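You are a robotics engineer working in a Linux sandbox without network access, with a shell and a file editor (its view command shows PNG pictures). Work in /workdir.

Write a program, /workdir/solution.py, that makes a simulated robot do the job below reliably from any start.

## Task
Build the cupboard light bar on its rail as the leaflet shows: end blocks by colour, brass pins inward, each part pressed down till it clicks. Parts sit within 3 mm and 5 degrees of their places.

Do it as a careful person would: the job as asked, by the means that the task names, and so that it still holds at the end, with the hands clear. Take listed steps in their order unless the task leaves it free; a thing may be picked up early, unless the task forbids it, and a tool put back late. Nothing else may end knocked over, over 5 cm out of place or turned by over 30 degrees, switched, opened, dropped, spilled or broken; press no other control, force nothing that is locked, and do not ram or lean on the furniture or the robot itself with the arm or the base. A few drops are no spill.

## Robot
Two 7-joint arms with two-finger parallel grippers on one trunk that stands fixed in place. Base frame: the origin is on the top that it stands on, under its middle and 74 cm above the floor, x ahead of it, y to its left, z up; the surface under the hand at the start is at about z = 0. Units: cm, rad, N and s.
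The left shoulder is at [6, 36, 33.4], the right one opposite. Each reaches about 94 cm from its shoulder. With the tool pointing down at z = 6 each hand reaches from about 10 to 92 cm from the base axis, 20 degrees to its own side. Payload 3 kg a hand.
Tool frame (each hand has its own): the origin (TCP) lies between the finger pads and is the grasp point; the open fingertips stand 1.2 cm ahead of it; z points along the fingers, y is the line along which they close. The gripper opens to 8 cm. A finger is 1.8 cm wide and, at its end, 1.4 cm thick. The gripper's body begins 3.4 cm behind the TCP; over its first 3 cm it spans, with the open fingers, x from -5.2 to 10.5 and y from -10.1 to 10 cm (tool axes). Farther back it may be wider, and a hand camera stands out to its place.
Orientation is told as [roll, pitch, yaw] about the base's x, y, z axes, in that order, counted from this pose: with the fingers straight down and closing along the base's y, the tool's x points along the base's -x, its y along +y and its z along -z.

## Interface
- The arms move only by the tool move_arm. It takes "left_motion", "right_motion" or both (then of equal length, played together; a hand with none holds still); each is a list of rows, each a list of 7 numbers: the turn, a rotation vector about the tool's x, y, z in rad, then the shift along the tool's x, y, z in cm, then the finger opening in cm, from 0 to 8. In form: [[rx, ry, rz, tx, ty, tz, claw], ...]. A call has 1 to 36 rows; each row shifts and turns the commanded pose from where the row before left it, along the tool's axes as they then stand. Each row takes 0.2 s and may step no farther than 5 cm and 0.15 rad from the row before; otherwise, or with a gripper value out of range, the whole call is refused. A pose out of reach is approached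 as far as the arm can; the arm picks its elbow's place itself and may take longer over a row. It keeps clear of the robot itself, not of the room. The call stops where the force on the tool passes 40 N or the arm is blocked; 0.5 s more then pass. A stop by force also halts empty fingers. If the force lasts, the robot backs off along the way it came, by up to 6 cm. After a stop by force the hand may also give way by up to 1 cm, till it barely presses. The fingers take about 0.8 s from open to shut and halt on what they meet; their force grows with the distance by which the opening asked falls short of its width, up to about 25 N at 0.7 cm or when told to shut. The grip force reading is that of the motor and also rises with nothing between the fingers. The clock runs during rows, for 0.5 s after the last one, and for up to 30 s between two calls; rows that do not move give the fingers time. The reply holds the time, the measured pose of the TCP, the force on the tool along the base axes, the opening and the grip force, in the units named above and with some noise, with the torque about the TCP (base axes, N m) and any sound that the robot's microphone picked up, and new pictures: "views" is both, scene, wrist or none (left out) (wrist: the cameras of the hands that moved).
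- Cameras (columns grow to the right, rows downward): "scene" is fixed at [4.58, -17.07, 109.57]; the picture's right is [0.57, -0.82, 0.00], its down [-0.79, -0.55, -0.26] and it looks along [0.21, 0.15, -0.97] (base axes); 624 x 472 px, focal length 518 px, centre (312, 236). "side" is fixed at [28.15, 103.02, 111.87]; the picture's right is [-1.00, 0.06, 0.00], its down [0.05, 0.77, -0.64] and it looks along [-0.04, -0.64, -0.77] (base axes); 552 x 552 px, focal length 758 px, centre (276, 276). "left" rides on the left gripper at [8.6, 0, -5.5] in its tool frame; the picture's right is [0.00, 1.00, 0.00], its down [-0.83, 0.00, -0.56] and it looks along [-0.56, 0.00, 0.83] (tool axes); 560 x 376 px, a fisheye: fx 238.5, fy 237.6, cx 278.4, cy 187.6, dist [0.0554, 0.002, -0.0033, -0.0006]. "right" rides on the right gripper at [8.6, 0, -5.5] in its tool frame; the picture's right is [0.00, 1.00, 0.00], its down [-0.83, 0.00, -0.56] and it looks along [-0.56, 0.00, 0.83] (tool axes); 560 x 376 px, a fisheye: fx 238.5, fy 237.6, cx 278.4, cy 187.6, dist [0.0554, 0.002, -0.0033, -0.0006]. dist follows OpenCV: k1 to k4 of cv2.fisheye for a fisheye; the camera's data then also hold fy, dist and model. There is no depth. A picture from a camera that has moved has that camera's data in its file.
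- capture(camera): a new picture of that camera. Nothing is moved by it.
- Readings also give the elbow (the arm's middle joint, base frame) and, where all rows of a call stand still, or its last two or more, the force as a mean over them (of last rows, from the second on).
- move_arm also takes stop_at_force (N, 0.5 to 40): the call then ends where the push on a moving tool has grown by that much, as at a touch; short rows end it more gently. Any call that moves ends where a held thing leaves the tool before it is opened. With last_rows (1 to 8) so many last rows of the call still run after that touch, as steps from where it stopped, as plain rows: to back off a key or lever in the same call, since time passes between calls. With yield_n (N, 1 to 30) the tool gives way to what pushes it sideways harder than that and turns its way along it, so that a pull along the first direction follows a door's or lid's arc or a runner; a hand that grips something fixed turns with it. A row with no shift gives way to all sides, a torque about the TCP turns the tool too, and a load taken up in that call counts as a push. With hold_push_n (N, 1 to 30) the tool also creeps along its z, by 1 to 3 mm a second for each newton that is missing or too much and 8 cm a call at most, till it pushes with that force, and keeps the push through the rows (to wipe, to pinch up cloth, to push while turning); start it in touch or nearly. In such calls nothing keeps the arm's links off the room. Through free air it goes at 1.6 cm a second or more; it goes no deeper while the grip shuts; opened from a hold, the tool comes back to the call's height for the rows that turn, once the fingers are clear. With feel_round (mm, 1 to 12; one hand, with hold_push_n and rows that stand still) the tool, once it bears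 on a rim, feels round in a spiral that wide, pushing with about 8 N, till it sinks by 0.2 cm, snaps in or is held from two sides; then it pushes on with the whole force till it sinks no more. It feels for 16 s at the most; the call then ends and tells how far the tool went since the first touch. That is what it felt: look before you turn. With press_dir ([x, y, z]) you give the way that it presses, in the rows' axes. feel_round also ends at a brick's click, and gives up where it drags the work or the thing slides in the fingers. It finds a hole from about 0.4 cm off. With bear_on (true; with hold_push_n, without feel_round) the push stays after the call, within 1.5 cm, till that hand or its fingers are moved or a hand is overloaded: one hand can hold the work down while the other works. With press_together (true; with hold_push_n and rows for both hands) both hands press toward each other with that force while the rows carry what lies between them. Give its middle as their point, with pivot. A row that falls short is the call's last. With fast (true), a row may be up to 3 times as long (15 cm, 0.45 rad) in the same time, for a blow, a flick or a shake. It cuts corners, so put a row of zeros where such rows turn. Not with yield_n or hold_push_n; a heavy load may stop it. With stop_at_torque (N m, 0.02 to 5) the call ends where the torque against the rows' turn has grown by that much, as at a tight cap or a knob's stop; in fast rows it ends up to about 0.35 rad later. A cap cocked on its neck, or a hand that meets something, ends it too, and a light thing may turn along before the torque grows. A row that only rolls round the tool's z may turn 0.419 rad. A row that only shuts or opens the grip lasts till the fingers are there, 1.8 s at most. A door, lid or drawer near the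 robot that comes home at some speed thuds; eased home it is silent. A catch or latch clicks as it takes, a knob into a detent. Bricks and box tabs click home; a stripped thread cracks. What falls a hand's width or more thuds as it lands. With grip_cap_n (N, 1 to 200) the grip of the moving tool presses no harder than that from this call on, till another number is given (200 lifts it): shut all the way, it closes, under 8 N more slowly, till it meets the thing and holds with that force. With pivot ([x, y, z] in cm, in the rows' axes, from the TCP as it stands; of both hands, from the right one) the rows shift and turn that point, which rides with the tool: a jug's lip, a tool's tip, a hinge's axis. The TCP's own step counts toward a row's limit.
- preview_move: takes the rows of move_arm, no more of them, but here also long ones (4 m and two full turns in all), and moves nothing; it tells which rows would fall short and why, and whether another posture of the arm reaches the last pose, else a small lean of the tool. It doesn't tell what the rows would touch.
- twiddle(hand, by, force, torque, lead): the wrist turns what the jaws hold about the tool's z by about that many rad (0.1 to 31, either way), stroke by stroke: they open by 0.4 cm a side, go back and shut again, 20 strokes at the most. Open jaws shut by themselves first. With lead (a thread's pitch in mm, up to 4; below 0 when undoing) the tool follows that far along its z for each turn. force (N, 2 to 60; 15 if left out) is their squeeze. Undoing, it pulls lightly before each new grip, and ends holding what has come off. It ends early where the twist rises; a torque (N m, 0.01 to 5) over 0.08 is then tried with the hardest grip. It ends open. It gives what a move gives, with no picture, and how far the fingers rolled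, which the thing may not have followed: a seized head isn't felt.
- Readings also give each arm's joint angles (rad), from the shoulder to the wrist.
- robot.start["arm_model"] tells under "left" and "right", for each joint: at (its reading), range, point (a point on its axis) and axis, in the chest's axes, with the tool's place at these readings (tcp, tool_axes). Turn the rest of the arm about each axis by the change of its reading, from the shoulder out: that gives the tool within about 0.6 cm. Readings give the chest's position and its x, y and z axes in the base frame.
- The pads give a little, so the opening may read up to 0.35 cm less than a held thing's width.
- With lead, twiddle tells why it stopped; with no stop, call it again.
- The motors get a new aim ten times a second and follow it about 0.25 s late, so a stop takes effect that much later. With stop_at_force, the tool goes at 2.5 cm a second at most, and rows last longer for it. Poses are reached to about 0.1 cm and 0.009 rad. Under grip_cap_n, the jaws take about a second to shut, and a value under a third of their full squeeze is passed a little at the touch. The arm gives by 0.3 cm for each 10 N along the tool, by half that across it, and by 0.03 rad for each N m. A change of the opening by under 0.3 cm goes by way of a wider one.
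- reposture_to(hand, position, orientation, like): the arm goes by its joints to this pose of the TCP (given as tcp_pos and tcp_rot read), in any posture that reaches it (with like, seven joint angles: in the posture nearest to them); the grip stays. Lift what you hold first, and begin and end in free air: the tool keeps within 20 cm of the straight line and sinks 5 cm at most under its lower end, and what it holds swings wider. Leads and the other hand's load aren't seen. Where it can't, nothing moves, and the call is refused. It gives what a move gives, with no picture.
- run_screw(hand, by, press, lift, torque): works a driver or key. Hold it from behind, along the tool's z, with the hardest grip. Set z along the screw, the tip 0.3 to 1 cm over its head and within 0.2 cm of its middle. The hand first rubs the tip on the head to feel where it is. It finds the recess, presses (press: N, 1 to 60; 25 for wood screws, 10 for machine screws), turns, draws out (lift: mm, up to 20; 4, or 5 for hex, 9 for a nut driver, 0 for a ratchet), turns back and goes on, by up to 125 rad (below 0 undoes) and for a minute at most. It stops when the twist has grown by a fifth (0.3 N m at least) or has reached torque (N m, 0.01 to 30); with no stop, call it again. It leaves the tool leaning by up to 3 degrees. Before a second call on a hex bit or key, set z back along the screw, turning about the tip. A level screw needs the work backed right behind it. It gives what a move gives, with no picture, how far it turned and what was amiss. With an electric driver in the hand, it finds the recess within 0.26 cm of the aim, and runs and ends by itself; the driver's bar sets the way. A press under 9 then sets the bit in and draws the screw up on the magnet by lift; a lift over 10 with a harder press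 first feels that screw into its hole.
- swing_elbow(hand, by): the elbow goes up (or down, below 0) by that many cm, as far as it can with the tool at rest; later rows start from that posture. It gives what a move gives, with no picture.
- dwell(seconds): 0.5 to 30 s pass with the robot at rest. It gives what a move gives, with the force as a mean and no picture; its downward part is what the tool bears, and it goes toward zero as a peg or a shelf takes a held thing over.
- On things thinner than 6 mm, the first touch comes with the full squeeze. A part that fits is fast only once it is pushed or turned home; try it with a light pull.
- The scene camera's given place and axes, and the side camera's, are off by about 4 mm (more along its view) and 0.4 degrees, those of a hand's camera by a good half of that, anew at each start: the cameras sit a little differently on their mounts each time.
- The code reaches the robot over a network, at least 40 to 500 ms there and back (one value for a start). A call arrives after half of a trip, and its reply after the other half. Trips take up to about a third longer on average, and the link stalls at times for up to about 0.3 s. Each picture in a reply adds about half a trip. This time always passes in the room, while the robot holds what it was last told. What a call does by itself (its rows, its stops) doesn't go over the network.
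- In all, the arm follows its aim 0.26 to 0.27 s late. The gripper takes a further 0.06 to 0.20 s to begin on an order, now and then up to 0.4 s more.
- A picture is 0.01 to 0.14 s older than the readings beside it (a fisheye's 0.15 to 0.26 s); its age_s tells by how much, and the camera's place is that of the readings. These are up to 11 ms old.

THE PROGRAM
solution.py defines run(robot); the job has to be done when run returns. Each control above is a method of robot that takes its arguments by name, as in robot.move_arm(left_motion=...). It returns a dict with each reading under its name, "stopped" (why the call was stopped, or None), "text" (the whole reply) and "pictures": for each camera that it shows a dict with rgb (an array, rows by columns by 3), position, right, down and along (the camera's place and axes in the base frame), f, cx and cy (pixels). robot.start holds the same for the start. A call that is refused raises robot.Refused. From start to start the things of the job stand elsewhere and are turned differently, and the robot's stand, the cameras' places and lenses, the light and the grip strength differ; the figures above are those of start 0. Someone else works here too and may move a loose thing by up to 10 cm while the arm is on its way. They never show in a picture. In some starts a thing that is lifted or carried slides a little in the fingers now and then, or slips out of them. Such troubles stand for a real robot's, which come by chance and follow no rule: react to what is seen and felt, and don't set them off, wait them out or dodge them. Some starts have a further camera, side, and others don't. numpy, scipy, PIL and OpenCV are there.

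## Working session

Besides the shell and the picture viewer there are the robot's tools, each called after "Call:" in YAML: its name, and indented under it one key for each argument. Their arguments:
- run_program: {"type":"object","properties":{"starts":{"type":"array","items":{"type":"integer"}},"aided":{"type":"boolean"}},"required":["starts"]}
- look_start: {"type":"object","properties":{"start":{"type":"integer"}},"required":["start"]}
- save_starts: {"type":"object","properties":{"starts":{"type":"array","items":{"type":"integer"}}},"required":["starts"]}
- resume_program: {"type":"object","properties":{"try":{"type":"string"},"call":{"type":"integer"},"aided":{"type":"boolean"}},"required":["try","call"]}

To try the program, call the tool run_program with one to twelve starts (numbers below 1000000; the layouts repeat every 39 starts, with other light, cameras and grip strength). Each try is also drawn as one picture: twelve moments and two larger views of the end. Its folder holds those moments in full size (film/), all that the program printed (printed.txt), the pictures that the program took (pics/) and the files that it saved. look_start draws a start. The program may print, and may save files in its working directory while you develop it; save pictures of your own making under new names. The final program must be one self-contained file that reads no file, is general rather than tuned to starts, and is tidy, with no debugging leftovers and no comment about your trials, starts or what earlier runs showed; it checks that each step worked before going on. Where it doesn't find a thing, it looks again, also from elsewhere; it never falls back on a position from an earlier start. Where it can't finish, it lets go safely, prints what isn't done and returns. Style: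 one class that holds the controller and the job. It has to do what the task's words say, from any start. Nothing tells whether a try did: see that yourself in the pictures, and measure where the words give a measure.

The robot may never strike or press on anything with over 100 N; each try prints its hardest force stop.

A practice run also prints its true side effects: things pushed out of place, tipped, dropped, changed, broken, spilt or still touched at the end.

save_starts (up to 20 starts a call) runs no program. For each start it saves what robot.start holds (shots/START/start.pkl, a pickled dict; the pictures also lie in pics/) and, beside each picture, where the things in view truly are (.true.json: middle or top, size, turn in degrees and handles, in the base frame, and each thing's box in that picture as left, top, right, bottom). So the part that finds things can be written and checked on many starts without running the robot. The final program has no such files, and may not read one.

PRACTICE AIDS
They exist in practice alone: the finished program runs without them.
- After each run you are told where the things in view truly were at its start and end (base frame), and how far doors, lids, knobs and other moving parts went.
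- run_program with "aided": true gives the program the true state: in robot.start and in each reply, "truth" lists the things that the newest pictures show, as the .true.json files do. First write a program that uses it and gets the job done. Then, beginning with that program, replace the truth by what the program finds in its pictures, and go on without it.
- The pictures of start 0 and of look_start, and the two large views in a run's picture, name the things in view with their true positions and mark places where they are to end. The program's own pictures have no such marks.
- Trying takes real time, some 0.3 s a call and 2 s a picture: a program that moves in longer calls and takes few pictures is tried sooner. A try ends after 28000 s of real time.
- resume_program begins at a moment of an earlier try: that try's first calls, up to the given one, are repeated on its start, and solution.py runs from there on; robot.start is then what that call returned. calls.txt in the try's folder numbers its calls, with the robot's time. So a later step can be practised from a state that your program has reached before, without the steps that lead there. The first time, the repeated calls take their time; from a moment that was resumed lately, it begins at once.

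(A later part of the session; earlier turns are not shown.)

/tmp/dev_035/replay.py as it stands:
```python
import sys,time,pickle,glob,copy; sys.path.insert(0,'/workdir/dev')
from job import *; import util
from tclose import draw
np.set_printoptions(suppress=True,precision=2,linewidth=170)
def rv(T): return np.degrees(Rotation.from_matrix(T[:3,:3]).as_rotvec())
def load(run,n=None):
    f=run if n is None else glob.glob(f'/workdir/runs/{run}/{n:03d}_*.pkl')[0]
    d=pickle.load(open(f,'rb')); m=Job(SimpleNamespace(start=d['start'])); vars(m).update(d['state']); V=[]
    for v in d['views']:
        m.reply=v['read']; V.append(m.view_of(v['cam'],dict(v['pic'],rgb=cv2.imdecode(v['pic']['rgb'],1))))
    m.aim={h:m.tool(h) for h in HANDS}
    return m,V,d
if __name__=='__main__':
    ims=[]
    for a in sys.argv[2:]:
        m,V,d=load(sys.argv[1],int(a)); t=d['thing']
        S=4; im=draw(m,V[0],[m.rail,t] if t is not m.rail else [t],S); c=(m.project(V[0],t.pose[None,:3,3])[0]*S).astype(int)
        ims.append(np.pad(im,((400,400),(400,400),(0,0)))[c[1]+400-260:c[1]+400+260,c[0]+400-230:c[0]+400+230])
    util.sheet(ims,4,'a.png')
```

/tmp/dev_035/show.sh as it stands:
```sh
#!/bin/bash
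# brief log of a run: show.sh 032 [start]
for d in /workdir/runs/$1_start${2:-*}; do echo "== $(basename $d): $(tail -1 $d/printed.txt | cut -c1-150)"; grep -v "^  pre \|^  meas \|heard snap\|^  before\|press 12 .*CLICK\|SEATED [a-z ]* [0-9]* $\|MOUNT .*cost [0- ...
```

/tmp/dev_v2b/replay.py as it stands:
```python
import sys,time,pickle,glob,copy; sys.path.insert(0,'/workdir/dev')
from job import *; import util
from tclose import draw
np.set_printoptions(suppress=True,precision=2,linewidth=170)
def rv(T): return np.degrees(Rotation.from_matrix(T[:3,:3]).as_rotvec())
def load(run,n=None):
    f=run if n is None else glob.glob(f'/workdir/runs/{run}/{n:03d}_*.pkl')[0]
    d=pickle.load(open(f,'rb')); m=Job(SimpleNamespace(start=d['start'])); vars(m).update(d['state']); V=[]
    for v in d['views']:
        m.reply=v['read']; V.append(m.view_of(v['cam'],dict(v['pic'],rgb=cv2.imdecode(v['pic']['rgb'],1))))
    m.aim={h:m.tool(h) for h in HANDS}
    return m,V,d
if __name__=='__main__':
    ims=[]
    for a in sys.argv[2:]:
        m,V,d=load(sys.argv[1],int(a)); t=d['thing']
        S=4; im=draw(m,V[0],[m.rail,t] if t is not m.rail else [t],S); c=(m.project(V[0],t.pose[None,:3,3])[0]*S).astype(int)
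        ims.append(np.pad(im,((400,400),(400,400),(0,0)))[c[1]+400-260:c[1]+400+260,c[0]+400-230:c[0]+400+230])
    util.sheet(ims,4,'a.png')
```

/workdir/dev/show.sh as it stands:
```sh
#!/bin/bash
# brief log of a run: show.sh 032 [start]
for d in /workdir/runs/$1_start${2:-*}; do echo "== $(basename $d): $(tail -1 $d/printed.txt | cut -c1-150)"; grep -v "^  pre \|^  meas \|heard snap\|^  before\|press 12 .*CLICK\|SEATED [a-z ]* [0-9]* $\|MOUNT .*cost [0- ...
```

```bash
cd /workdir/dev; W=210 ./show.sh 037 30 | head -90; echo; grep -n "" ../runs/037_start30/log.txt | sed -n '/SEATED link 7/,+30p' | cut -c1-220
```

```text
== 037_start30: Not done: a joint near a link may be loose.
65 survey #1 views 14 loose 15 lost 0 seated 0 wall 75.0 rail [28.52 15.5 ] -90.0 sup 0.71 goal False cpu 17
  press 12 [-0.07 -0.    0.4 ]  [-0.3, 0.5, -0.8]
  157 REPLY ['the right tool went since the first touch: [-0.01, -0.02, -0.08]', 'heard: snap', 'stopped in row 3 (right hand): it sank and bears again, or is held from two sides; the commanded pose is now the 
  press feel [-0.05  0.02  0.03] CLICK [0.1, -1.0, 1.5]
  242 looked round #11 [38.34 52.14] 6
242 SLIDE lamp [38.3 52.1] -> [32.7 46.5 -0. ]  left cost 20.2 grip [-0.   0.1  2.9] [ 0.7 -0. ] [0.7 0. ] q [-0.4  0.2  0.2  2.7 -1.1  0.8 -0.4]
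  280 slid [-5.64 -5.74  0.01] of [-5.69 -5.72  0.  ]
344 survey #13 views 14 loose 12 lost 0 seated 3 wall 74.5 rail [28.49 15.42] -90.0 sup 0.76 goal False cpu 54
  press 12 [-0.03  0.02  0.7 ]  [0.7, 0.2, 0.2]
  531 REPLY ['the left tool went since the first touch: [-0.13, 0.07, -0.55]', 'heard: snap', 'stopped in row 3 (left hand): it sank and bears again, or is held from two sides; the commanded pose is now the mea
  press feel [-0.1  -0.09  0.13] CLICK [-0.5, 0.0, 1.0]
  press 12 [-0.02 -0.01  0.96]  [-0.5, -1.4, 0.5]
  576 REPLY ['the left tool went since the first touch: [-0.15, 0.17, -0.79]', 'stopped in row 3 (left hand): it sank and bears again, or is held from two sides; the commanded pose is now the measured one']
  press feel [-0.18 -0.18  0.15]  [-1.1, 0.6, 4.1]
  580 REPLY ['heard: pop']
  587 SEATED link 8 CLICKS 7
587 SLIDE link [28.2  4.9] -> [28.2  4.9  1.9] up [0. 0. 1.] -> [0. 0. 1.] left cost 1.3 grip [0.  0.  2.6] [0. 0.] [0. 0.] q [ 0.9  0.  -0.   2.8 -0.   0.3 -0.6]
601 SLIDE lamp [28.2 -0.1] -> [28.2 -0.1  0.5] up [-0. -0.  1.] -> [-0. -0.  1.] left cost 0.0 grip [-0.  -0.   2.6] [0. 0.] [0. 0.] q [ 1.   0.2 -0.   2.6  0.   0.3 -2.4]
616 SLIDE lamp [28.3  9.9] -> [28.3  9.9  0.5] up [-0. -0.  1.] -> [-0. -0.  1.] right cost 0.8 grip [-0.  -0.   2.6] [0. 0.] [0. 0.] q [1.1 0.3 0.  2.4 0.  0.4 1.7]
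642 SLIDE link [28.2 -5.1] -> [28.2 -5.1  1.9] up [-0. -0.  1.] -> [-0. -0.  1.] right cost 1.4 grip [-0.  -0.   2.6] [0. 0.] [0. 0.] q [ 0.9  0.  -0.   2.8  0.   0.3 -3. ]
661 SLIDE sensor block [28.1 -7.1] -> [28.1 -7.1  0.5] up [-0. -0.  1.] -> [-0. -0.  1.] left cost 3.7 grip [-1.  -0.   2.6] [0. 0.] [0. 0.] q [ 1.1  0.3  0.   2.4  0.   0.4 -0.5]
686 SLIDE lamp [28.4 19.9] -> [28.4 19.9  0.5] up [-0. -0.  1.] -> [-0. -0.  1.] left cost 4.1 grip [-0.  -0.   2.6] [0. 0.] [0. 0.] q [-0.2  0.3  1.   2.6  2.4 -0.4  0.4]
702 SLIDE lamp [28.5 29.9] -> [28.5 29.9  0.5] up [0. 0. 1.] -> [0. 0. 1.] left cost 4.2 grip [0.  0.  2.6] [0. 0.] [0. 0.] q [ 1.2  0.2 -1.1  2.8 -2.4 -0.3  1.7]
  749 REPLY ['stopped in row 11 (left hand): the held thing left the tool; the commanded pose is now the measured one']
  749 SETBACK the link is not in the hand left (array([45.24, 34.01,  6.05]), 0.02)
  852 tumbled #31 link views 4 spot [49.58 38.66  0.7 ] middle [49.54 38.66  0.7 ] up [-0. -0.  1.] yaw 97 sup 0.97 ev 151
852 survey #32 views 14 loose 7 lost 0 seated 8 wall 74.5 rail [28.29 14.97] -90.4 sup 0.69 goal False cpu 123
  947 looked round #36 [ 46.85 -16.12] 12
947 MOUNT link [ 46.8 -16.1] -> [28.4 25.   1.9]  right cost 11.4 grip [-0.   0.   1.8] [0. 0.] [ 0. -0.] q [ 0.5  0.3 -0.   2.5  0.   0.3 -1.2]
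  1006 it found no way there; nothing moved
  1026 it found no way there; nothing moved
  1036 looked round #40 [15.73 41.13] 17
1036 SLIDE link [15.7 41.1] -> [16.8 40.1  0. ]  right cost 90.9 grip [-0.4 -0.4  3.3] [-0.68 -0.45] [-0.68 -0.45] q [ 0.9  1.4  0.8  0.9  0.   1.2 -2.4]
  1081 slid [ 0.93 -0.91 -0.01] of [ 1.06 -1.07  0.  ]
1150 survey #42 views 14 loose 5 lost 0 seated 10 wall 74.5 rail [28.23 15.09] -90.5 sup 0.71 goal False cpu 183
1150 SLIDE link [16.7 40.2] -> [17.7 39.1  0. ]  left cost 64.9 grip [-1.2  0.7  3.2] [ 0.85 -0.3 ] [ 0.85 -0.3 ] q [-2.   1.   1.4  2.9 -1.   1.6  0.3]
  1188 PREVIEW left hand would fall short: row 1 (row 1: the arm would meet the robot's body; short by 6.4 cm and 0.0 rad; no clear posture reaches the last pose from here; it does with the tool turned by [-0.1
  1188 plan fails
1188 SLIDE link [16.7 40.2] -> [18.2 40.2  0. ]  right cost 66.0 grip [-0.4 -0.5  3.3] [-0.68 -0.45] [-0.68 -0.45] q [ 0.8  1.3  0.8  1.1  0.   1.  -2.4]
  1226 slid [1.44 0.06 0.01] of [1.51 0.06 0.  ]
1297 survey #44 views 14 loose 5 lost 0 seated 10 wall 74.5 rail [28.24 15.08] -90.5 sup 0.71 goal False cpu 220
1297 LAY link [18.2 40.4] -> [38.  41.1  0. ]  left cost 32.2 grip [-0.8 -0.2  2.1] [ 0.7  -0.15] [ 0.7  -0.15] q [-2.   1.   1.4  3.  -1.2  1.6  0.3]
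  1333 it found no way there; nothing moved
  1337 PREVIEW left hand would fall short: row 1 (row 1: the arm would meet the robot's body; short by 5.4 cm and 0.0 rad; no clear posture reaches the last pose from here; it does with the tool turned by [-0.1
  1337 plan fails
1337 LAY link [18.2 40.4] -> [40.  39.1  0. ]  left cost 40.9 grip [-0.4 -0.2  2.1] [ 0.7  -0.15] [ 0.7  -0.15] q [-2.   0.6  1.5  3.  -0.9  1.2  0.2]
  1337 it found no way there; nothing moved
  1337 PREVIEW left hand would fall short: row 13 (row 13: the arm would meet the robot's body; short by 0.5 cm and 0.0 rad; another posture of the arm reaches the last pose)
  1337 plan fails
1337 SLIDE link [18.2 40.4] -> [19.2 39.3  0. ]  right cost 49.0 grip [-0.3  1.1  3. ] [ 0.85 -0.15] [ 0.85 -0.15] q [1.2 1.1 0.  1.1 0.9 1.2 1.3]
  1372 slid [ 1.06 -0.98 -0.02] of [ 1.   -1.03 -0.  ]
1444 survey #46 views 14 loose 5 lost 0 seated 10 wall 75.0 rail [28.23 15.1 ] -90.5 sup 0.72 goal False cpu 255
1444 LAY link [19.2 39.5] -> [38.  41.1  0. ]  right cost 24.3 grip [-0.8 -0.   2. ] [-0.38  0.  ] [-0.38  0.  ] q [ 0.6  1.4  1.2  1.2 -1.   1.1 -1.1]
  1591 SETBACK the fingers met something right (array([20.91,  6.69,  3.01]), 4.51)
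1658 survey #52 views 14 loose 4 lost 0 seated 11 wall 75.0 rail [28.27 15.17] -90.5 sup 0.72 goal False cpu 300
  1687 SETBACK the fingers met something right (array([21.07,  6.56,  3.01]), 4.48)
  1803 tumbled #54 cover views 4 spot [21.04  6.67  1.15] middle [21.    6.68  1.15] up [ 0. -0.  1.] yaw 67 sup 0.81 ev 177
1803 survey #55 views 14 loose 4 lost 0 seated 11 wall 74.5 rail [28.27 15.17] -90.6 sup 0.71 goal False cpu 336
  1826 SETBACK the fingers met something left (array([21.03,  6.66,  3.04]), 4.47)
1890 survey #57 views 14 loose 4 lost 0 seated 11 wall 74.5 rail [28.28 15.17] -90.5 sup 0.71 goal False cpu 353
  1968 SETBACK the fingers met something left (array([20.94,  6.73,  3.04]), 4.5)
  2078 tumbled #62 cover views 4 spot [21.06  6.69  1.15] middle [21.02  6.69  1.15] up [-0.  0.  1.] yaw -113 sup 0.81 ev 225
2078 survey #63 views 14 loose 3 lost 0 seated 12 wall 74.5 rail [28.28 15.16] -90.5 sup 0.70 goal False cpu 388
  2152 SETBACK the fingers met something right (array([21.02,  6.72,  3.01]), 4.5)
2216 survey #68 views 14 loose 2 lost 0 seated 13 wall 75.0 rail [28.29 15.04] -90.5 sup 0.71 goal False cpu 410
  2240 SETBACK the fingers met something right (array([21.04,  6.68,  3.02]), 4.5)
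  2346 tumbled #70 cover views 4 spot [21.07  6.7   1.15] middle [21.02  6.68  1.15] up [ 0. -0.  1.] yaw 67 sup 0.84 ev 192
2346 survey #71 views 14 loose 2 lost 0 seated 13 wall 74.5 rail [28.3  15.06] -90.6 sup 0.70 goal False cpu 441
  2368 SETBACK the fingers met something left (array([21.1 ,  6.73,  3.03]), 4.49)
2433 survey #73 views 14 loose 2 lost 0 seated 13 wall 74.5 rail [28.28 15.05] -90.5 sup 0.70 goal False cpu 460
2433 MOUNT cover [44.6 18.8] -> [28.2 10.1  0.5]  right cost 10.1 grip [ 1.  -0.   2.4] [0.25 0.  ] [0.25 0.  ] q [ 1.   0.8 -0.1  1.5 -0.1  1.1 -0.6]
  press 12 [ 0.09  0.06 -0.  ]  [-0.5, 0.1, 2.1]
2516 MOUNT cover [21.   6.7] -> [28.2 10.   0.5]  left cost 10.9 grip [-0.   0.   2.2] [0. 0.] [ 0. -0.] q [-0.5  0.4  1.3  2.8 -1.1  0.4 -3.3]
  2534 it found no way there; nothing moved
  2543 SETBACK the fingers met something left (array([21.02,  6.62,  3.01]), 4.5)
  2655 tumbled #80 cover views 4 spot [21.05  6.68  1.15] middle [21.02  6.69  1.15] up [ 0. -0.  1.] yaw 67 sup 0.85 ev 251
2655 survey #81 views 14 loose 1 lost 0 seated 14 wall 76.0 rail [30.97 20.49] -93.1 sup 0.70 goal False cpu 493
2655 LAY cover [21.   6.7] -> [38.  12.5  0. ]  right cost 5.8 grip [0.  0.  2.2] [0. 0.] [0. 0.] q [ 0.6  0.3  0.5  2.5 -0.4  0.4 -1.2]

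64:  534 SEATED link 7 
65:534 MOUNT link [43.5  2.2] -> [28.5  5.1  1.9]  left cost 1.9 grip [-0.   0.   1.8] [0. 0.] [-0. -0.] q [ 1.2  0.4 -0.4  2.4  0.3  0.4  0.7]
66:  pre #26 sup 1.00 [-0.03  0.05] -0.3
67:  meas #27 rail 0.86 [ 0.   -0.07] -0.17 | firm 0.74 [-0.28  0.02] | loose 0.74 [-0.13 -0.21] 2.5 LOOSE op 1.68
68:  meas #28 rail 0.84 [0.01 0.01] 0.01 | firm 0.55 [-0.32  0.01] | loose 0.72 [-0.3  -0.07] 4.4 LOOSE op 1.68
69:  before None [0.08 0.01 1.21]  [-0.1, -0.1, -0.2]
70:  press 12 [-0.02 -0.01  0.96]  [-0.5, -1.4, 0.5]
71:  576 REPLY ['the left tool went since the first touch: [-0.15, 0.17, -0.79]', 'stopped in row 3 (left hand): it sank and bears again, or is held from two sides; the commanded pose is now the measured one']
72:  press feel [-0.18 -0.18  0.15]  [-1.1, 0.6, 4.1]
73:  578 heard snap
74:  meas #29 rail 0.77 [ 0.26 -0.14] -0.34 | firm 0.47 [-0.78  0.05] | loose 0.67 [-0.39 -0.68] 7.6 LOOSE op 1.68
75:  580 REPLY ['heard: pop']
76:  before None [0.02 0.03 1.04] CLICK [0.2, 0.3, 0.7]
77:  press 12 [ 0.16 -0.02  0.34] CLICK [-0.9, -0.4, -0.2]
78:  587 SEATED link 8 CLICKS 7
79:587 SLIDE link [28.2  4.9] -> [28.2  4.9  1.9] up [0. 0. 1.] -> [0. 0. 1.] left cost 1.3 grip [0.  0.  2.6] [0. 0.] [0. 0.] q [ 0.9  0.  -0.   2.8 -0.   0.3 -0.6]
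80:601 SLIDE lamp [28.2 -0.1] -> [28.2 -0.1  0.5] up [-0. -0.  1.] -> [-0. -0.  1.] left cost 0.0 grip [-0.  -0.   2.6] [0. 0.] [0. 0.] q [ 1.   0.2 -0.   2.6  0.   0.3 -2.4]
81:616 SLIDE lamp [28.3  9.9] -> [28.3  9.9  0.5] up [-0. -0.  1.] -> [-0. -0.  1.] right cost 0.8 grip [-0.  -0.   2.6] [0. 0.] [0. 0.] q [1.1 0.3 0.  2.4 0.  0.4 1.7]
82:642 SLIDE link [28.2 -5.1] -> [28.2 -5.1  1.9] up [-0. -0.  1.] -> [-0. -0.  1.] right cost 1.4 grip [-0.  -0.   2.6] [0. 0.] [0. 0.] q [ 0.9  0.  -0.   2.8  0.   0.3 -3. ]
83:661 SLIDE sensor block [28.1 -7.1] -> [28.1 -7.1  0.5] up [-0. -0.  1.] -> [-0. -0.  1.] left cost 3.7 grip [-1.  -0.   2.6] [0. 0.] [0. 0.] q [ 1.1  0.3  0.   2.4  0.   0.4 -0.5]
84:686 SLIDE lamp [28.4 19.9] -> [28.4 19.9  0.5] up [-0. -0.  1.] -> [-0. -0.  1.] left cost 4.1 grip [-0.  -0.   2.6] [0. 0.] [0. 0.] q [-0.2  0.3  1.   2.6  2.4 -0.4  0.4]
85:702 SLIDE lamp [28.5 29.9] -> [28.5 29.9  0.5] up [0. 0. 1.] -> [0. 0. 1.] left cost 4.2 grip [0.  0.  2.6] [0. 0.] [0. 0.] q [ 1.2  0.2 -1.1  2.8 -2.4 -0.3  1.7]
86:722 MOUNT link [53.4 43. ] -> [28.3 14.9  1.9]  left cost 5.8 grip [-0.  -0.   1.8] [0. 0.] [ 0. -0.] q [ 0.5  0.4 -0.5  2.4  0.5  0.4 -2.5]
87:  pre #30 sup 0.89 [0.03 0.03] 1.3
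88:  749 REPLY ['stopped in row 11 (left hand): the held thing left the tool; the commanded pose is now the measured one']
89:  749 SETBACK the link is not in the hand left (array([45.24, 34.01,  6.05]), 0.02)
90:  852 tumbled #31 link views 4 spot [49.58 38.66  0.7 ] middle [49.54 38.66  0.7 ] up [-0. -0.  1.] yaw 97 sup 0.97 ev 151
91:852 survey #32 views 14 loose 7 lost 0 seated 8 wall 74.5 rail [28.29 14.97] -90.4 sup 0.69 goal False cpu 123
92:852 MOUNT link [49.5 38.7] -> [28.3 15.   1.9]  left cost 4.5 grip [-0.  -0.   1.8] [0. 0.] [ 0. -0.] q [ 1.2  0.7 -1.1  2.5  1.2  0.7  0.8]
93:  pre #33 sup 1.00 [-0.02  0.03] 0.4
94:  meas #34 rail 0.86 [-0.01 -0.02] -0.05 | firm 0.90 [-0.03 -0.02] | loose 0.73 [-0.16  0.08] 2.2  op 1.73
```

```bash
cd /workdir/dev; W=200 ./show.sh 037 19 | head -70; PYTHONPATH=. python twhy.py 037_start19 13 21.5 37.9 m
```

```text
== 037_start19: Not done: a lamp is not mounted; a power block is not mounted; a sensor block is not mounted; a link is not mounted; a link is not mounted; a link is 
61 survey #1 views 14 loose 15 lost 0 seated 0 wall 75.0 rail [28.22 10.1 ] -90.4 sup 0.76 goal False cpu 17
  80 SETBACK the lamp is not where it was right (array([36.16, -1.88,  7.32]), 3.7)
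140 survey #3 views 14 loose 15 lost 0 seated 0 wall 74.5 rail [28.21 10.11] -90.4 sup 0.75 goal False cpu 38
  279 it found no way there; nothing moved
  304 looked round #13 [21.52 37.86] 6
304 SLIDE lamp [21.5 37.9] -> [23.6 35.7  0. ]  right cost 34.8 grip [-2.2  0.3  2.8] [-0.38  0.  ] [-0.38  0.  ] q [ 0.5  1.3  1.1  1.5 -0.9  0.8 -0.8]
  321 PREVIEW right hand would fall short: row 1 (row 1: the arm would meet the other arm; short by 25.6 cm and 0.0 rad; another posture of the arm reaches the last pose)
  321 plan fails
321 SLIDE lamp [21.5 37.9] -> [23.6 35.7  0. ]  left cost 36.8 grip [-0.2 -0.2  2.9] [0.85 0.  ] [0.85 0.  ] q [ 0.3  0.  -0.1  3.  -0.4  1.  -0.1]
  354 slid [ 1.94 -2.02  0.  ] of [ 2.03 -2.14 -0.  ]
412 survey #15 views 14 loose 12 lost 0 seated 3 wall 74.5 rail [28.19  9.83] -90.5 sup 0.83 goal False cpu 79
412 SLIDE lamp [23.2 36.1] -> [23.7 37.4 -0. ]  right cost 46.6 grip [-0.1 -0.1  2.9] [0.7 0. ] [0.7 0. ] q [1.2 0.9 0.  1.5 1.  0.8 1.2]
  455 slid [0.4  1.39 0.  ] of [0.42 1.39 0.  ]
518 survey #17 views 14 loose 12 lost 0 seated 3 wall 74.5 rail [28.21  9.83] -90.4 sup 0.82 goal False cpu 103
518 SLIDE lamp [23.6 37.4] -> [23.6 40.4  0. ]  left cost 36.5 grip [-0.2 -0.2  2.9] [0.85 0.  ] [0.85 0.  ] q [ 0.2  0.   0.   2.9 -0.4  1.  -0.1]
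  558 slid [-0.06  2.97 -0.01] of [-0.06  3.01  0.  ]
617 survey #19 views 14 loose 12 lost 0 seated 3 wall 74.5 rail [28.2   9.83] -90.5 sup 0.84 goal False cpu 123
617 SLIDE lamp [23.6 39.2] -> [19.7 35.3  0. ]  right cost 34.8 grip [-2.4  0.1  2.9] [-0.55  0.  ] [-0.55  0.  ] q [ 0.7  1.1  0.8  1.5 -0.2  0.6 -1.2]
  659 slid [-3.83 -3.64  0.01] of [-3.94 -3.76  0.  ]
  663 REPLY ['right hand out of reach, approached as far as the arm can: row 5 (row 5: the arm would meet the other arm; short by 1.4 cm and 0.0 rad)']
  664 REPLY ['right hand out of reach, approached as far as the arm can: row 1 (row 1: the arm would meet the other arm; short by 3.6 cm and 0.0 rad)']
724 survey #21 views 14 loose 12 lost 0 seated 3 wall 74.5 rail [28.2   9.83] -90.5 sup 0.84 goal False cpu 144
724 SLIDE lamp [19.8 35.6] -> [19.2 37.  -0. ]  right cost 36.2 grip [-2.4  0.1  2.9] [-0.55  0.  ] [-0.55  0.  ] q [ 0.6  1.   0.8  1.7 -0.2  0.5 -1.2]
  760 slid [-0.56  1.31 -0.  ] of [-0.61  1.46  0.  ]
  765 REPLY ['right hand out of reach, approached as far as the arm can: row 5 (row 5: the arm would meet the other arm; short by 1.7 cm and 0.0 rad)']
  766 REPLY ['right hand out of reach, approached as far as the arm can: row 1 (row 1: the arm would meet the other arm; short by 3.3 cm and 0.0 rad)']
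826 survey #23 views 14 loose 12 lost 0 seated 3 wall 74.5 rail [28.2   9.83] -90.5 sup 0.85 goal False cpu 165
826 SLIDE lamp [19.2 36.9] -> [19.2 39.9 -0. ]  right cost 41.8 grip [-2.7 -0.9  2.9] [0.85 0.  ] [0.85 0.  ] q [1.2 0.8 0.1 1.6 1.2 0.8 1. ]
  867 slid [-0.03  3.14 -0.01] of [-0.15  3.04  0.  ]
928 survey #25 views 14 loose 12 lost 0 seated 3 wall 74.5 rail [28.19  9.83] -90.5 sup 0.84 goal False cpu 188
928 SLIDE lamp [19.1 39.6] -> [20.5 40.2 -0. ]  right cost 41.7 grip [-2.7 -0.9  2.9] [0.85 0.  ] [0.85 0.  ] q [1.2 0.9 0.1 1.5 1.2 0.8 1.1]
  975 slid [1.1  0.7  0.01] of [1.2  0.57 0.  ]
1037 survey #27 views 14 loose 12 lost 0 seated 3 wall 74.5 rail [28.19  9.83] -90.5 sup 0.84 goal False cpu 220
1037 SLIDE lamp [20.2 40.1] -> [21.6 40.7  0. ]  right cost 39.5 grip [-2.7 -0.2  2.9] [0.85 0.  ] [0.85 0.  ] q [1.2 0.9 0.1 1.5 1.2 0.8 1.1]
  1085 slid [1.11 0.64 0.  ] of [ 1.24  0.58 -0.  ]
1147 survey #29 views 14 loose 12 lost 0 seated 3 wall 74.5 rail [28.2   9.83] -90.4 sup 0.83 goal False cpu 252
1147 SLIDE lamp [21.  40.6] -> [22.  41.7  0. ]  right cost 56.2 grip [-2.7 -0.2  2.9] [0.85 0.  ] [0.85 0.  ] q [1.2 0.9 0.  1.5 1.2 0.8 1.1]
  1200 slid [0.93 1.09 0.  ] of [0.93 1.07 0.  ]
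1266 survey #31 views 14 loose 12 lost 0 seated 3 wall 74.5 rail [28.2   9.83] -90.5 sup 0.84 goal False cpu 288
1266 SLIDE lamp [21.7 41.6] -> [23.9 39.5  0. ]  right cost 70.9 grip [-2.7 -0.2  2.9] [0.85 0.  ] [0.85 0.  ] q [1.2 0.9 0.  1.4 1.2 0.8 1.1]
  1319 slid [ 1.88 -1.98 -0.01] of [ 1.96 -2.06  0.  ]
1382 survey #33 views 14 loose 12 lost 0 seated 3 wall 74.5 rail [28.2   9.83] -90.5 sup 0.84 goal False cpu 318
  1382 SETBACK there is no way to the next part right (array([ 39.39, -24.46,  33.8 ]), 8.01)
1452 survey #34 views 14 loose 12 lost 0 seated 3 wall 74.5 rail [28.2   9.83] -90.5 sup 0.82 goal False cpu 340
  1452 SETBACK there is no way to the next part right (array([ 43.19, -21.27,  33.76]), 8.01)
1522 survey #35 views 14 loose 12 lost 0 seated 3 wall 74.5 rail [28.2   9.85] -90.5 sup 0.83 goal False cpu 363
  1522 SETBACK there is no way to the next part right (array([ 42.92, -22.91,  33.8 ]), 8.01)
1594 survey #36 views 14 loose 12 lost 0 seated 3 wall 74.5 rail [28.19  9.82] -90.5 sup 0.82 goal False cpu 383
  1594 SETBACK there is no way to the next part right (array([ 45.23, -19.28,  33.79]), 8.01)Traceback (most recent call last):
  File "/workdir/dev/twhy.py", line 1, in <module>
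    from replay import *
  File "/workdir/dev/replay.py", line 2, in <module>
    from job import *; import util
    ^^^^^^^^^^^^^^^^^
  File "/workdir/dev/job.py", line 1, in <module>
    from plan import *
  File "/workdir/dev/plan.py", line 1, in <module>
    from sight import *
  File "/workdir/dev/sight.py", line 1, in <module>
    from motion import *
  File "/workdir/dev/motion.py", line 6, in <module>
    import cv2
ModuleNotFoundError: No module named 'cv2'
```

```bash
cd /workdir/runs/037_start19; ls . film pics | head -60
```

```text
.:
001_survey.pkl
002_pre.pkl
003_survey.pkl
004_pre.pkl
005_meas.pkl
006_meas.pkl
007_pre.pkl
008_meas.pkl
009_meas.pkl
010_pre.pkl
011_meas.pkl
012_meas.pkl
013_round.pkl
014_pre.pkl
015_survey.pkl
016_pre.pkl
017_survey.pkl
018_pre.pkl
019_survey.pkl
020_pre.pkl
021_survey.pkl
022_pre.pkl
023_survey.pkl
024_pre.pkl
025_survey.pkl
026_pre.pkl
027_survey.pkl
028_pre.pkl
029_survey.pkl
030_pre.pkl
031_survey.pkl
032_pre.pkl
033_survey.pkl
034_survey.pkl
035_survey.pkl
036_survey.pkl
calls.txt
film
film.png
log.txt
pics
printed.txt
solution.py

film:
00_0s.png
01_50s.png
02_114s.png
03_198s.png
04_314s.png
05_466s.png
06_670s.png
07_813s.png
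08_977s.png
09_1175s.png
10_1401s.png
11_1613s.png

pics:
```

```bash
cd /workdir/dev; echo $PYTHONPATH; python twhy.py 037_start19 13 21.5 37.9 m; cat util.py | head -60; cat zover.py
```

```text
lamp [21.52 37.86] 96.0 wall 74.5
   pinch 270 room ok 136 body ok 0 best body -1.7 both 0 best min -2.1 stance ok 0 
   poke 92 room ok 92 body ok 92 best body 5.1 both 92 best min 3.9 stance ok 92 | left ik 554 room 516 body 447 best 7.8 | right ik 618 room 618 body 311 best 7.4 
   SLIDE lamp [22. 38.] -> [24. 36.]  right cost 34.7 grip [-2.4  0.1  2.9] [-0.55  0.  ] [-0.55  0.  ] q [ 0.6  1.   0.8  1.6 -0.2  0.6 -1.2] 2.2s
   SLIDE lamp [22. 38.] -> [24. 36.]  right cost 34.7 grip [-2.4  0.1  2.9] [-0.55  0.  ] [-0.55  0.  ] q [ 0.6  1.   0.8  1.6 -0.2  0.6 -1.2] 2.2s
   SLIDE lamp [22. 38.] -> [24. 36.]  right cost 34.8 grip [-2.2  0.3  2.8] [-0.38  0.  ] [-0.38  0.  ] q [ 0.5  1.3  1.1  1.5 -0.9  0.8 -0.8] 2.2s
     21 23 24 26 27 29 30 32 33 35 36 38 39 41 42 44 45 47 48 50 51 53 54 56 57 59 60 62
  7   .  .  .  .  .  .  .  .  .  .  .  .  .  .  .  .  .  .  .  .  4  4  4  3  .  .  3  3
  9   .  .  .  .  .  .  .  .  .  .  .  .  .  .  .  .  .  .  .  .  5  5  5  3  .  .  2  2
 10   .  .  .  .  .  .  .  .  .  .  .  .  .  .  .  .  .  .  .  .  6  6  5  .  .  .  .  .
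 12   .  .  .  .  .  .  .  .  .  .  .  .  .  .  .  .  .  .  .  .  2  5  .  .  .  .  .  2
 13   .  .  .  .  .  .  .  .  .  .  .  .  .  .  .  .  .  .  .  .  .  .  .  .  .  .  5  5
 15   .  .  .  .  .  .  .  .  .  .  .  .  .  .  .  .  .  .  .  .  .  .  .  .  .  .  7  7
 16   .  .  .  .  .  .  .  .  .  .  .  .  .  .  .  .  . 11  3  .  .  0  .  0  .  . 10 10
 18   .  .  .  .  .  .  .  .  .  .  .  .  .  .  .  .  8 13  9  .  .  1  0  .  .  . 10 10
 19   .  .  .  .  .  .  .  .  .  .  .  .  .  .  .  .  2  8  2  .  .  .  .  .  .  . 11 11
 21   .  .  .  .  .  .  .  .  .  .  .  .  .  .  .  .  .  .  .  .  .  .  .  .  .  . 11 11
 22   .  .  .  .  .  .  .  .  .  .  .  .  .  .  .  .  .  .  .  .  .  .  .  .  .  . 12 11
 24   .  .  .  .  .  .  .  .  .  .  .  .  .  .  .  .  .  8  8  9  8  8  8  9  6  .  7  9
 25   .  .  .  .  .  .  .  .  .  .  .  .  .  .  .  .  . 12 16 17  9  9 10  8  6  .  .  .
 27   .  .  .  .  .  .  .  .  .  .  .  .  .  .  .  .  . 12 21 17 11 11 11  9  6  .  .  .
 28   .  .  .  .  .  .  .  .  .  .  .  .  .  .  .  .  .  9  9  9 10  9  9  8  5  0  .  .
 30   .  .  .  .  .  .  .  .  .  .  .  .  .  .  .  .  .  .  2  4  4  3  3  2  .  .  .  .
 31   .  .  .  .  .  .  .  .  .  .  .  .  .  .  .  .  .  .  .  .  .  .  .  .  .  .  .  .
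 33   .  .  .  .  .  .  .  .  .  .  .  .  .  .  .  .  .  .  .  .  .  .  .  .  .  .  .  .
 34   .  .  .  .  .  .  .  .  .  .  .  .  .  .  .  .  .  .  .  .  .  .  .  .  .  .  .  .
 36   .  .  .  .  .  .  .  .  .  .  .  .  .  .  .  .  .  .  .  .  .  2  2  1  2  2  2  2
 37   .  .  .  .  .  .  .  .  .  .  .  .  .  .  .  .  .  .  .  .  .  5  5  5  5  5  5  5
 39   .  .  .  .  .  .  .  .  .  .  .  .  .  .  .  .  .  .  .  .  .  8  8  8  8  8  8  8
 40   .  .  .  .  .  .  .  .  .  .  .  .  .  .  .  .  .  .  .  .  . 11 11 11 11 11 11 11
 42   .  .  .  .  .  .  .  .  .  .  .  .  .  .  .  .  .  .  .  .  . 14 14 14 14 14 14 14
 43   .  .  .  .  .  .  .  .  .  .  .  .  .  .  .  .  .  .  .  .  . 17 15 17 17 17 17 17
 45   .  .  .  .  .  .  .  .  .  .  .  .  .  .  .  .  .  .  .  .  . 20 20 18 20 20 20 20
 46   .  .  .  .  .  .  .  .  .  .  .  .  .  .  .  .  .  .  .  .  . 16 22 17 21 23 23 23
import numpy as np, cv2, pickle, json
from PIL import Image
def load(f):
    if f.endswith('.pkl'): return pickle.load(open(f,'rb'))['pic']
    d=json.load(open(f[:-4]+'.json')); d['rgb']=np.array(Image.open(f).convert('RGB')); return d
def project(c,P):
    P=np.asarray(P,float); d=P-np.asarray(c['position'])
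    x=d@np.asarray(c['right']); y=d@np.asarray(c['down']); z=d@np.asarray(c['along'])
    if c.get('model')=='fisheye':
        r=np.hypot(x,y)+1e-12; th=np.arctan2(r,z); k=c['dist']; t2=th*th
        td=th*(1+t2*(k[0]+t2*(k[1]+t2*(k[2]+t2*k[3]))))
        return np.stack([c['cx']+c['f']*td*x/r,c['cy']+c['fy']*td*y/r],-1)
    return np.stack([c['cx']+c['f']*x/z,c['cy']+c['f']*y/z],-1)
def ray(c,uv):
    uv=np.asarray(uv,float)
    x=(uv[...,0]-c['cx'])/c['f']; y=(uv[...,1]-c['cy'])/c.get('fy',c['f']); z=np.ones_like(x)
    if c.get('model')=='fisheye':
        td=np.hypot(x,y)+1e-12; th=td.copy(); k=c['dist']
        for _ in range(10):
            t2=th*th; th=td/(1+t2*(k[0]+t2*(k[1]+t2*(k[2]+t2*k[3]))))
        x,y,z=np.sin(th)*x/td,np.sin(th)*y/td,np.cos(th)
    return x[...,None]*np.asarray(c['right'])+y[...,None]*np.asarray(c['down'])+z[...,None]*np.asarray(c['along'])
def onz(c,uv,z):
    r=ray(c,uv); p=np.asarray(c['position']); return p+r*((z-p[2])/r[...,2])[...,None]
def plane(c,o,ex,ey,w,h,res):
    u=(np.arange(int(w/res))+.5)*res-w/2; v=(np.arange(int(h/res))+.5)*res-h/2
    P=np.asarray(o,float)+u[None,:,None]*np.asarray(ex,float)+v[:,None,None]*np.asarray(ey,float)
    uv=project(c,P).astype(np.float32)
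    return cv2.remap(c['rgb'],uv[...,0],uv[...,1],cv2.INTER_CUBIC)
def sheet(ims,cols,name,gain=1.0):
    h=max(i.shape[0] for i in ims); w=max(i.shape[1] for i in ims)
    W=np.zeros((h*((len(ims)+cols-1)//cols),w*cols,3),np.uint8)
    for j,i in enumerate(ims):
        if i.ndim==2: i=np.dstack([i]*3)
        W[(j//cols)*h:(j//cols)*h+i.shape[0],(j%cols)*w:(j%cols)*w+i.shape[1]]=np.clip(i*gain,0,255)
    Image.fromarray(W).save(name)
def grid(im,w,h,res,step=1.0):
    im=im.copy()
    for u in np.arange(-int(w/2/step),int(w/2/step)+1)*step:
        x=int(round((u+w/2)/res-.5)); cv2.line(im,(x,0),(x,10),(0,255,0),1); cv2.putText(im,'%g'%u,(x+2,22),0,0.4,(0,255,0))
        for v in np.arange(-int(h/2/step),int(h/2/step)+1)*step:
            y=int(round((v+h/2)/res-.5)); cv2.circle(im,(x,y),1,(0,255,0),-1)
    return im
def top(c,x,y,z,yaw,w,h,res=0.02,g=True):
    a=np.radians(yaw); ex=[np.cos(a),np.sin(a),0]; ey=[np.sin(a),-np.cos(a),0]
    im=plane(c,[x,y,z],ex,ey,w,h,res)
    return grid(im,w,h,res) if g else im
import glob
def start(s): return pickle.load(open(f'/workdir/shots/{s}/start.pkl','rb'))
def truth(s):
    th={}
    for f in glob.glob(f'/workdir/shots/{s}/pics/*.true.json'):
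        for t in json.load(open(f))['things']: th[(t['name'],tuple(t['centre']))]=t
    return list(th.values())
def survey(n):
    f=sorted(glob.glob(f'/workdir/runs/*_start{n}/survey.pkl'))[-1]; d=pickle.load(open(f,'rb'))
    for v in d['views']: v['pic']['rgb']=cv2.imdecode(v['pic']['rgb'],1)
    return d
from replay import *
KIND={'light rail':'rail','lamp module':'lamp','power block':'power block','sensor block':'sensor block','link piece':'link','opal cover':'cover'}
fs=sorted(glob.glob('/workdir/runs/0*_start*/*_close.pkl')); ims=[]
for k in map(int,sys.argv[1:]):
    m,V,d=load(fs[k]); t=d['truth']; p=m.find_tumbled(KIND[t['name']],V,np.array(t['centre'])); print(p.support,p.evidence,p.rival,{c:(M[:3,3],rv(M)) for c,M in m.mounts.items()},[v.camera for v in V])
    for v in V[:4]:
        S=4; im=draw(m,v,[p],S); c=(np.clip(m.project(v,np.array([t['centre']]))[0],0,(559,375))*S).astype(int); R=170
        ims.append(np.pad(im,((R,R),(R,R),(0,0)))[c[1]:c[1]+2*R,c[0]:c[0]+2*R])
util.sheet(ims,4,'a.png')
```

View /workdir/runs/037_start19/film/11_1613s.png

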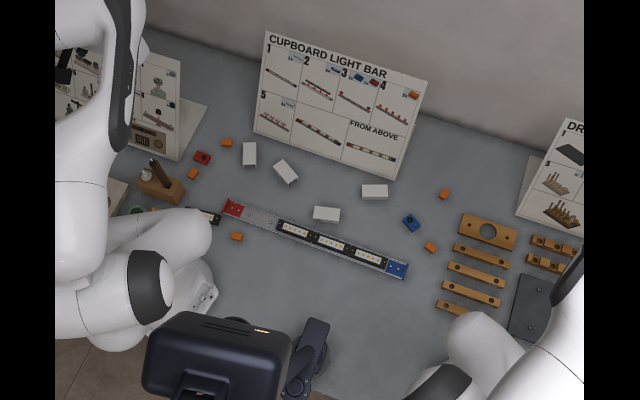

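```bash
cd /workdir/dev; W=330 ./show.sh 037 23 | head -50; echo; grep -n "^  11[0-9][0-9] \|^11[0-9][0-9] " -B3 -A3 ../runs/037_start20/log.txt | cut -c1-330 | head -50
```

```text
== 037_start23: The light bar is built.
72 survey #1 views 14 loose 15 lost 0 seated 0 wall 65.0 rail [19.59 19.99] -90.0 sup 0.70 goal True cpu 17
72 LAY lamp [27.1  9.8] -> [36. 42.  0.]  left cost 7.6 grip [-0.  -0.   1.8] [0. 0.] [0. 0.] q [ 0.4  0.4  0.6  2.4  2.6 -0.5 -0.2]
120 LAY cover [27.7 26.5] -> [32. 18.  0.]  left cost 6.1 grip [0.  0.  2.2] [0. 0.] [0. 0.] q [ 1.3  0.3 -1.1  2.8 -2.3 -0.3 -0.2]
165 LAY link [29.6 35.6] -> [28. 10.  0.]  right cost 4.4 grip [-0.   0.   1.8] [0. 0.] [0. 0.] q [ 0.9  1.   0.5  1.2 -0.5  1.   1.4]
214 LAY link [26.2 43.3] -> [46. 52.  0.]  left cost 11.9 grip [-0. -0.  2.] [-0.2  0. ] [-0.2  0. ] q [-0.3  0.3  0.1  2.6  2.8 -0.4 -0.1]
265 SLIDE rail [19.6 20. ] -> [24. 20.  0.]  right cost 2.3 grip [ 0.  -0.   1.4] [0. 0.] [-0. -0.] q [ 1.3  0.5  0.1  2.1 -0.1  0.5 -0.2]
358 survey #7 views 14 loose 15 lost 0 seated 0 wall 64.5 rail [23.88 19.79] -104.0 sup 0.73 goal False cpu 57
  481 looked round #14 [27.08 53.22] 6
  507 looked round #15 [46.38 40.21] 12
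507 SLIDE lamp [46.4 40.2] -> [38.4 40.2 -0. ]  left cost 16.7 grip [ 0.1 -0.1  2.9] [-0.55  0.  ] [-0.55  0.  ] q [-0.2  0.2  0.2  2.6  1.8  0.3 -2.5]
  547 slid [-8.07 -0.14 -0.01] of [-8.05 -0.01  0.  ]
608 survey #17 views 14 loose 13 lost 0 seated 2 wall 64.5 rail [23.88 19.72] -104.0 sup 0.81 goal False cpu 103
664 SLIDE lamp [27.1 53.2] -> [25.  48.1 -0. ]  left cost 27.4 grip [-2.5  0.1  2.9] [0.7 0. ] [0.7 0. ] q [-0.2 -0.  -0.2  2.9 -1.4  0.7 -0.3]
  696 slid [-2.3  -4.91  0.01] of [-2.19 -5.04  0.  ]
754 survey #22 views 14 loose 12 lost 0 seated 3 wall 65.5 rail [23.85 19.62] -104.0 sup 0.80 goal False cpu 126
754 SLIDE lamp [24.8 48.5] -> [25.4 47.1 -0. ]  left cost 21.4 grip [ 0.  -0.   2.6] [0. 0.] [0. 0.] q [-1.6  0.3  1.2  2.8  2.3 -0.3 -0.8]
  784 REPLY ['stops so far: 1, the hardest at 40 N', 'stopped (left hand): the force on the tool passed its limit at 40 N (the readings are from after the stop); the commanded pose is now the measured one']
  784 SETBACK the arm was stopped on its way left (array([55.62, 57.05, 25.59]), 0.11)
838 survey #23 views 14 loose 12 lost 0 seated 3 wall 65.0 rail [23.83 19.61] -104.1 sup 0.81 goal False cpu 149
838 SLIDE lamp [24.8 48.5] -> [23.5 47.9 -0. ]  left cost 22.2 grip [-2.5 -0.   2.6] [0. 0.] [0. 0.] q [-1.4  0.3  1.1  2.7  2.4 -0.4 -0.9]
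  860 NO WAY left [-0.536, -0.819, 0.005, 2.217, 0.005, 1.742, -0.534] [-1.366, 0.279, 1.066, 2.739, 2.383, -0.357, -0.857]
  860 plan fails
860 SLIDE lamp [24.8 48.5] -> [23.8 47.4 -0. ]  left cost 22.6 grip [-2.5 -0.   2.6] [0. 0.] [0. 0.] q [-1.4  0.3  1.1  2.7  2.4 -0.4 -0.6]
  860 NO WAY left [-0.536, -0.819, 0.005, 2.217, 0.005, 1.742, -0.534] [-1.38, 0.284, 1.083, 2.743, 2.366, -0.361, -0.576]
  860 plan fails
860 LAY lamp [24.8 48.5] -> [36.  39.6  0. ]  left cost 22.7 grip [0.  0.2 1.9] [ 0.   -0.15] [ 0.   -0.15] q [ 0.2  0.1 -0.5  2.8  2.7 -0.2 -0. ]
  1014 looked round #31 [ 34.59 -15.02] 18
1014 LAY sensor block [ 35.2 -15.1] -> [26.  -4.3  0. ]  right cost 7.2 grip [0. 0. 2.] [0.25 0.  ] [0.25 0.  ] q [ 0.6  0.1  0.   2.7 -0.4  0.5 -0.4]
  1190 SETBACK the link is not where it was left (array([41.69, 48.11,  7.27]), 2.73)
1252 survey #43 views 14 loose 7 lost 0 seated 8 wall 64.5 rail [23.83 19.52] -104.2 sup 0.77 goal False cpu 234
  1296 elbow not clear [-0.39  0.57  0.22  2.1   2.48 -0.53 -1.2 ]
  1298 REPLY ['left hand out of reach, approached as far as the arm can: row 1', 'stops so far: 1, the hardest at 40 N']
  1298 elbow not clear [-0.39  0.57  0.22  2.1   2.48 -0.53 -1.2 ]
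  1298 SETBACK the link did not get there left (array([45.97, 51.99,  5.99]), 1.74)
1369 survey #45 views 14 loose 7 lost 0 seated 8 wall 64.5 rail [23.84 19.52] -104.2 sup 0.78 goal False cpu 267
1369 MOUNT link [46.1 51.9] -> [23.8 19.5  1.9]  left cost 11.2 grip [-0.   0.   1.8] [0. 0.] [0. 0.] q [-0.4  0.2  0.   2.6 -0.   0.3 -2. ]
  1432 REPLY ['left hand out of reach, approached as far as the arm can: row 3 (row 3: joint 4 at its end (1 is at the shoulder); short by 1.1 cm and 0.0 rad)', 'stops so far: 1, the hardest at 40 N']
1432 MOUNT link [37.9 40.5] -> [28.7 39.   1.9]  left cost 11.5 grip [ 0.4 -0.   2.1] [0.5 0. ] [0.5 0. ] q [ 1.2  1.  -1.4  2.6  1.3  1.5 -0.1]
  1514 looked round #52 [  7.18 -11.73] 24
1514 LAY link [  7.5 -11.4] -> [28.   9.6  0. ]  left cost 14.5 grip [-0.  -0.3  2. ] [0.25 0.  ] [0.25 0.  ] q [ 0.3  0.9  1.2  2.3 -0.9  0.9  1.3]
  press 12 [-0.08  0.04  0.03]  [1.2, 0.0, 1.0]
  press 12 [-0.06  0.02  0.04]  [0.2, -0.2, 1.3]
  press 12 [-0.01  0.06  0.01]  [-0.9, -0.6, 0.5]
1812 LAY cover [ 8.9 24.1] -> [28.   3.6  0. ]  left cost 26.3 grip [-0.  -1.1  2.5] [0.85 0.  ] [0.85 0.  ] q [-0.4  1.2  1.3  2.9 -1.1  1.7  0.8]
  1905 REPLY ['right hand out of reach, approached as far as the arm can: row 4 (row 4: the arm would meet the other arm; short by 3.9 cm and 0.0 rad)', 'stops so far: 1, the hardest at 40 N']
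  1906 REPLY ['right hand out of reach, approached as far as the arm can: row 1 (row 1: the arm would meet the other arm; short by 3.5 cm and 0.0 rad)', 'stops so far: 1, the hardest at 40 N']

134-  1050 looked round #54 [45.38  5.8 ] 12
135-1050 LAY cover [45.4  5.8] -> [38.   2.9  0. ]  left cost 3.1 grip [ 0.  -0.   2.2] [0. 0.] [0. 0.] q [ 0.7  0.3 -0.1  2.4  0.1  0.4  0.8]
136-  pre #55 sup 0.86 [0.05 0.02] -0.2
137:1100 MOUNT cover [38.   2.8] -> [30.6  1.9  0.5]  left cost 0.7 grip [0.  0.  2.2] [0. 0.] [-0.  0.] q [ 0.8  0.3 -0.   2.5  0.   0.3 -0.8]
138-  pre #56 sup 0.75 [-0.02 -0.04] -0.4
139-  meas #57 rail 0.90 [ 0.06 -0.04] -0.04 | firm 0.66 [-0.01 -0.01] | loose 0.53 [-0.13 -0.26] 2.4  op 3.51
140-  meas #58 rail 0.86 [-0.03  0.03] -0.06 | firm 0.68 [ 0.14 -0.03] | loose 0.48 [ 0.05 -0.12] 0.1  op 3.51
141-  before None [-0.02 -0.09  1.71]  [0.0, -0.3, -0.5]
142:  1140 REPLY ['heard: snap', 'stops so far: 1, the hardest at 40 N', 'stopped in row 21 (left hand): the force on the tool passed its limit at 40 N (the readings are from after the stop); the commanded pose is now the measured one']
143-  press 12 [-0.05 -0.04  0.05] CLICK [0.1, -0.2, 0.1]
144:  1143 SEATED cover 14 
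145:1143 LAY cover [13.6 21.8] -> [38.  20.9  0. ]  right cost 9.1 grip [0.  0.  2.4] [-0.2  0. ] [-0.2  0. ] q [ 0.9  0.6  0.5  2.2 -0.2  0.4 -0.9]
146-  pre #59 sup 0.86 [-0.01  0.05] -0.1
147:1195 MOUNT cover [37.9 20.9] -> [30.6 21.9  0.5]  right cost 1.6 grip [0.  0.  2.2] [0. 0.] [ 0. -0.] q [ 1.1  0.7 -0.   1.8  0.   0.7 -0.5]
148-  pre #60 sup 0.82 [-0.    0.05] -0.0
149-  meas #61 rail 0.83 [ 0.05 -0.1 ] -0.05 | firm 0.68 [-0.02  0.02] | loose 0.53 [ 0.05 -0.12] -0.5  op 3.52
150-  meas #62 rail 0.87 [-0.01  0.04] 0.14 | firm 0.79 [-0.05  0.01] | loose 0.60 [0.01 0.13] -2.2  op 3.52
```

```bash
cd /workdir/runs; awk '$0 ~ / 7[6-9][0-9]\.[0-9]/' 037_start23/calls.txt | cut -c1-260 | head -30; echo; awk '$0 ~ / 11[2-5][0-9]\.[0-9]/' 037_start20/calls.txt | cut -c1-260 | head -30
```

```text
389 775.0 s reposture_to
390 776.9 s move_arm
391 779.8 s reposture_to
392 782.9 s reposture_to
393 784.4 s reposture_to
394 785.7 s move_arm
395 788.7 s reposture_to
396 790.6 s move_arm
397 791.5 s reposture_to
398 791.7 s capture
399 792.0 s capture
400 792.3 s capture
401 797.6 s reposture_to
402 797.8 s capture

531 1122.1 s move_arm
532 1126.1 s move_arm
533 1126.6 s capture
534 1128.7 s reposture_to
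535 1131.1 s move_arm
536 1132.2 s move_arm
537 1132.7 s capture
538 1134.7 s reposture_to
539 1139.8 s move_arm
540 1141.3 s move_arm
541 1143.1 s move_arm
542 1154.7 s reposture_to
543 1157.2 s reposture_to
544 1159.0 s move_arm
```

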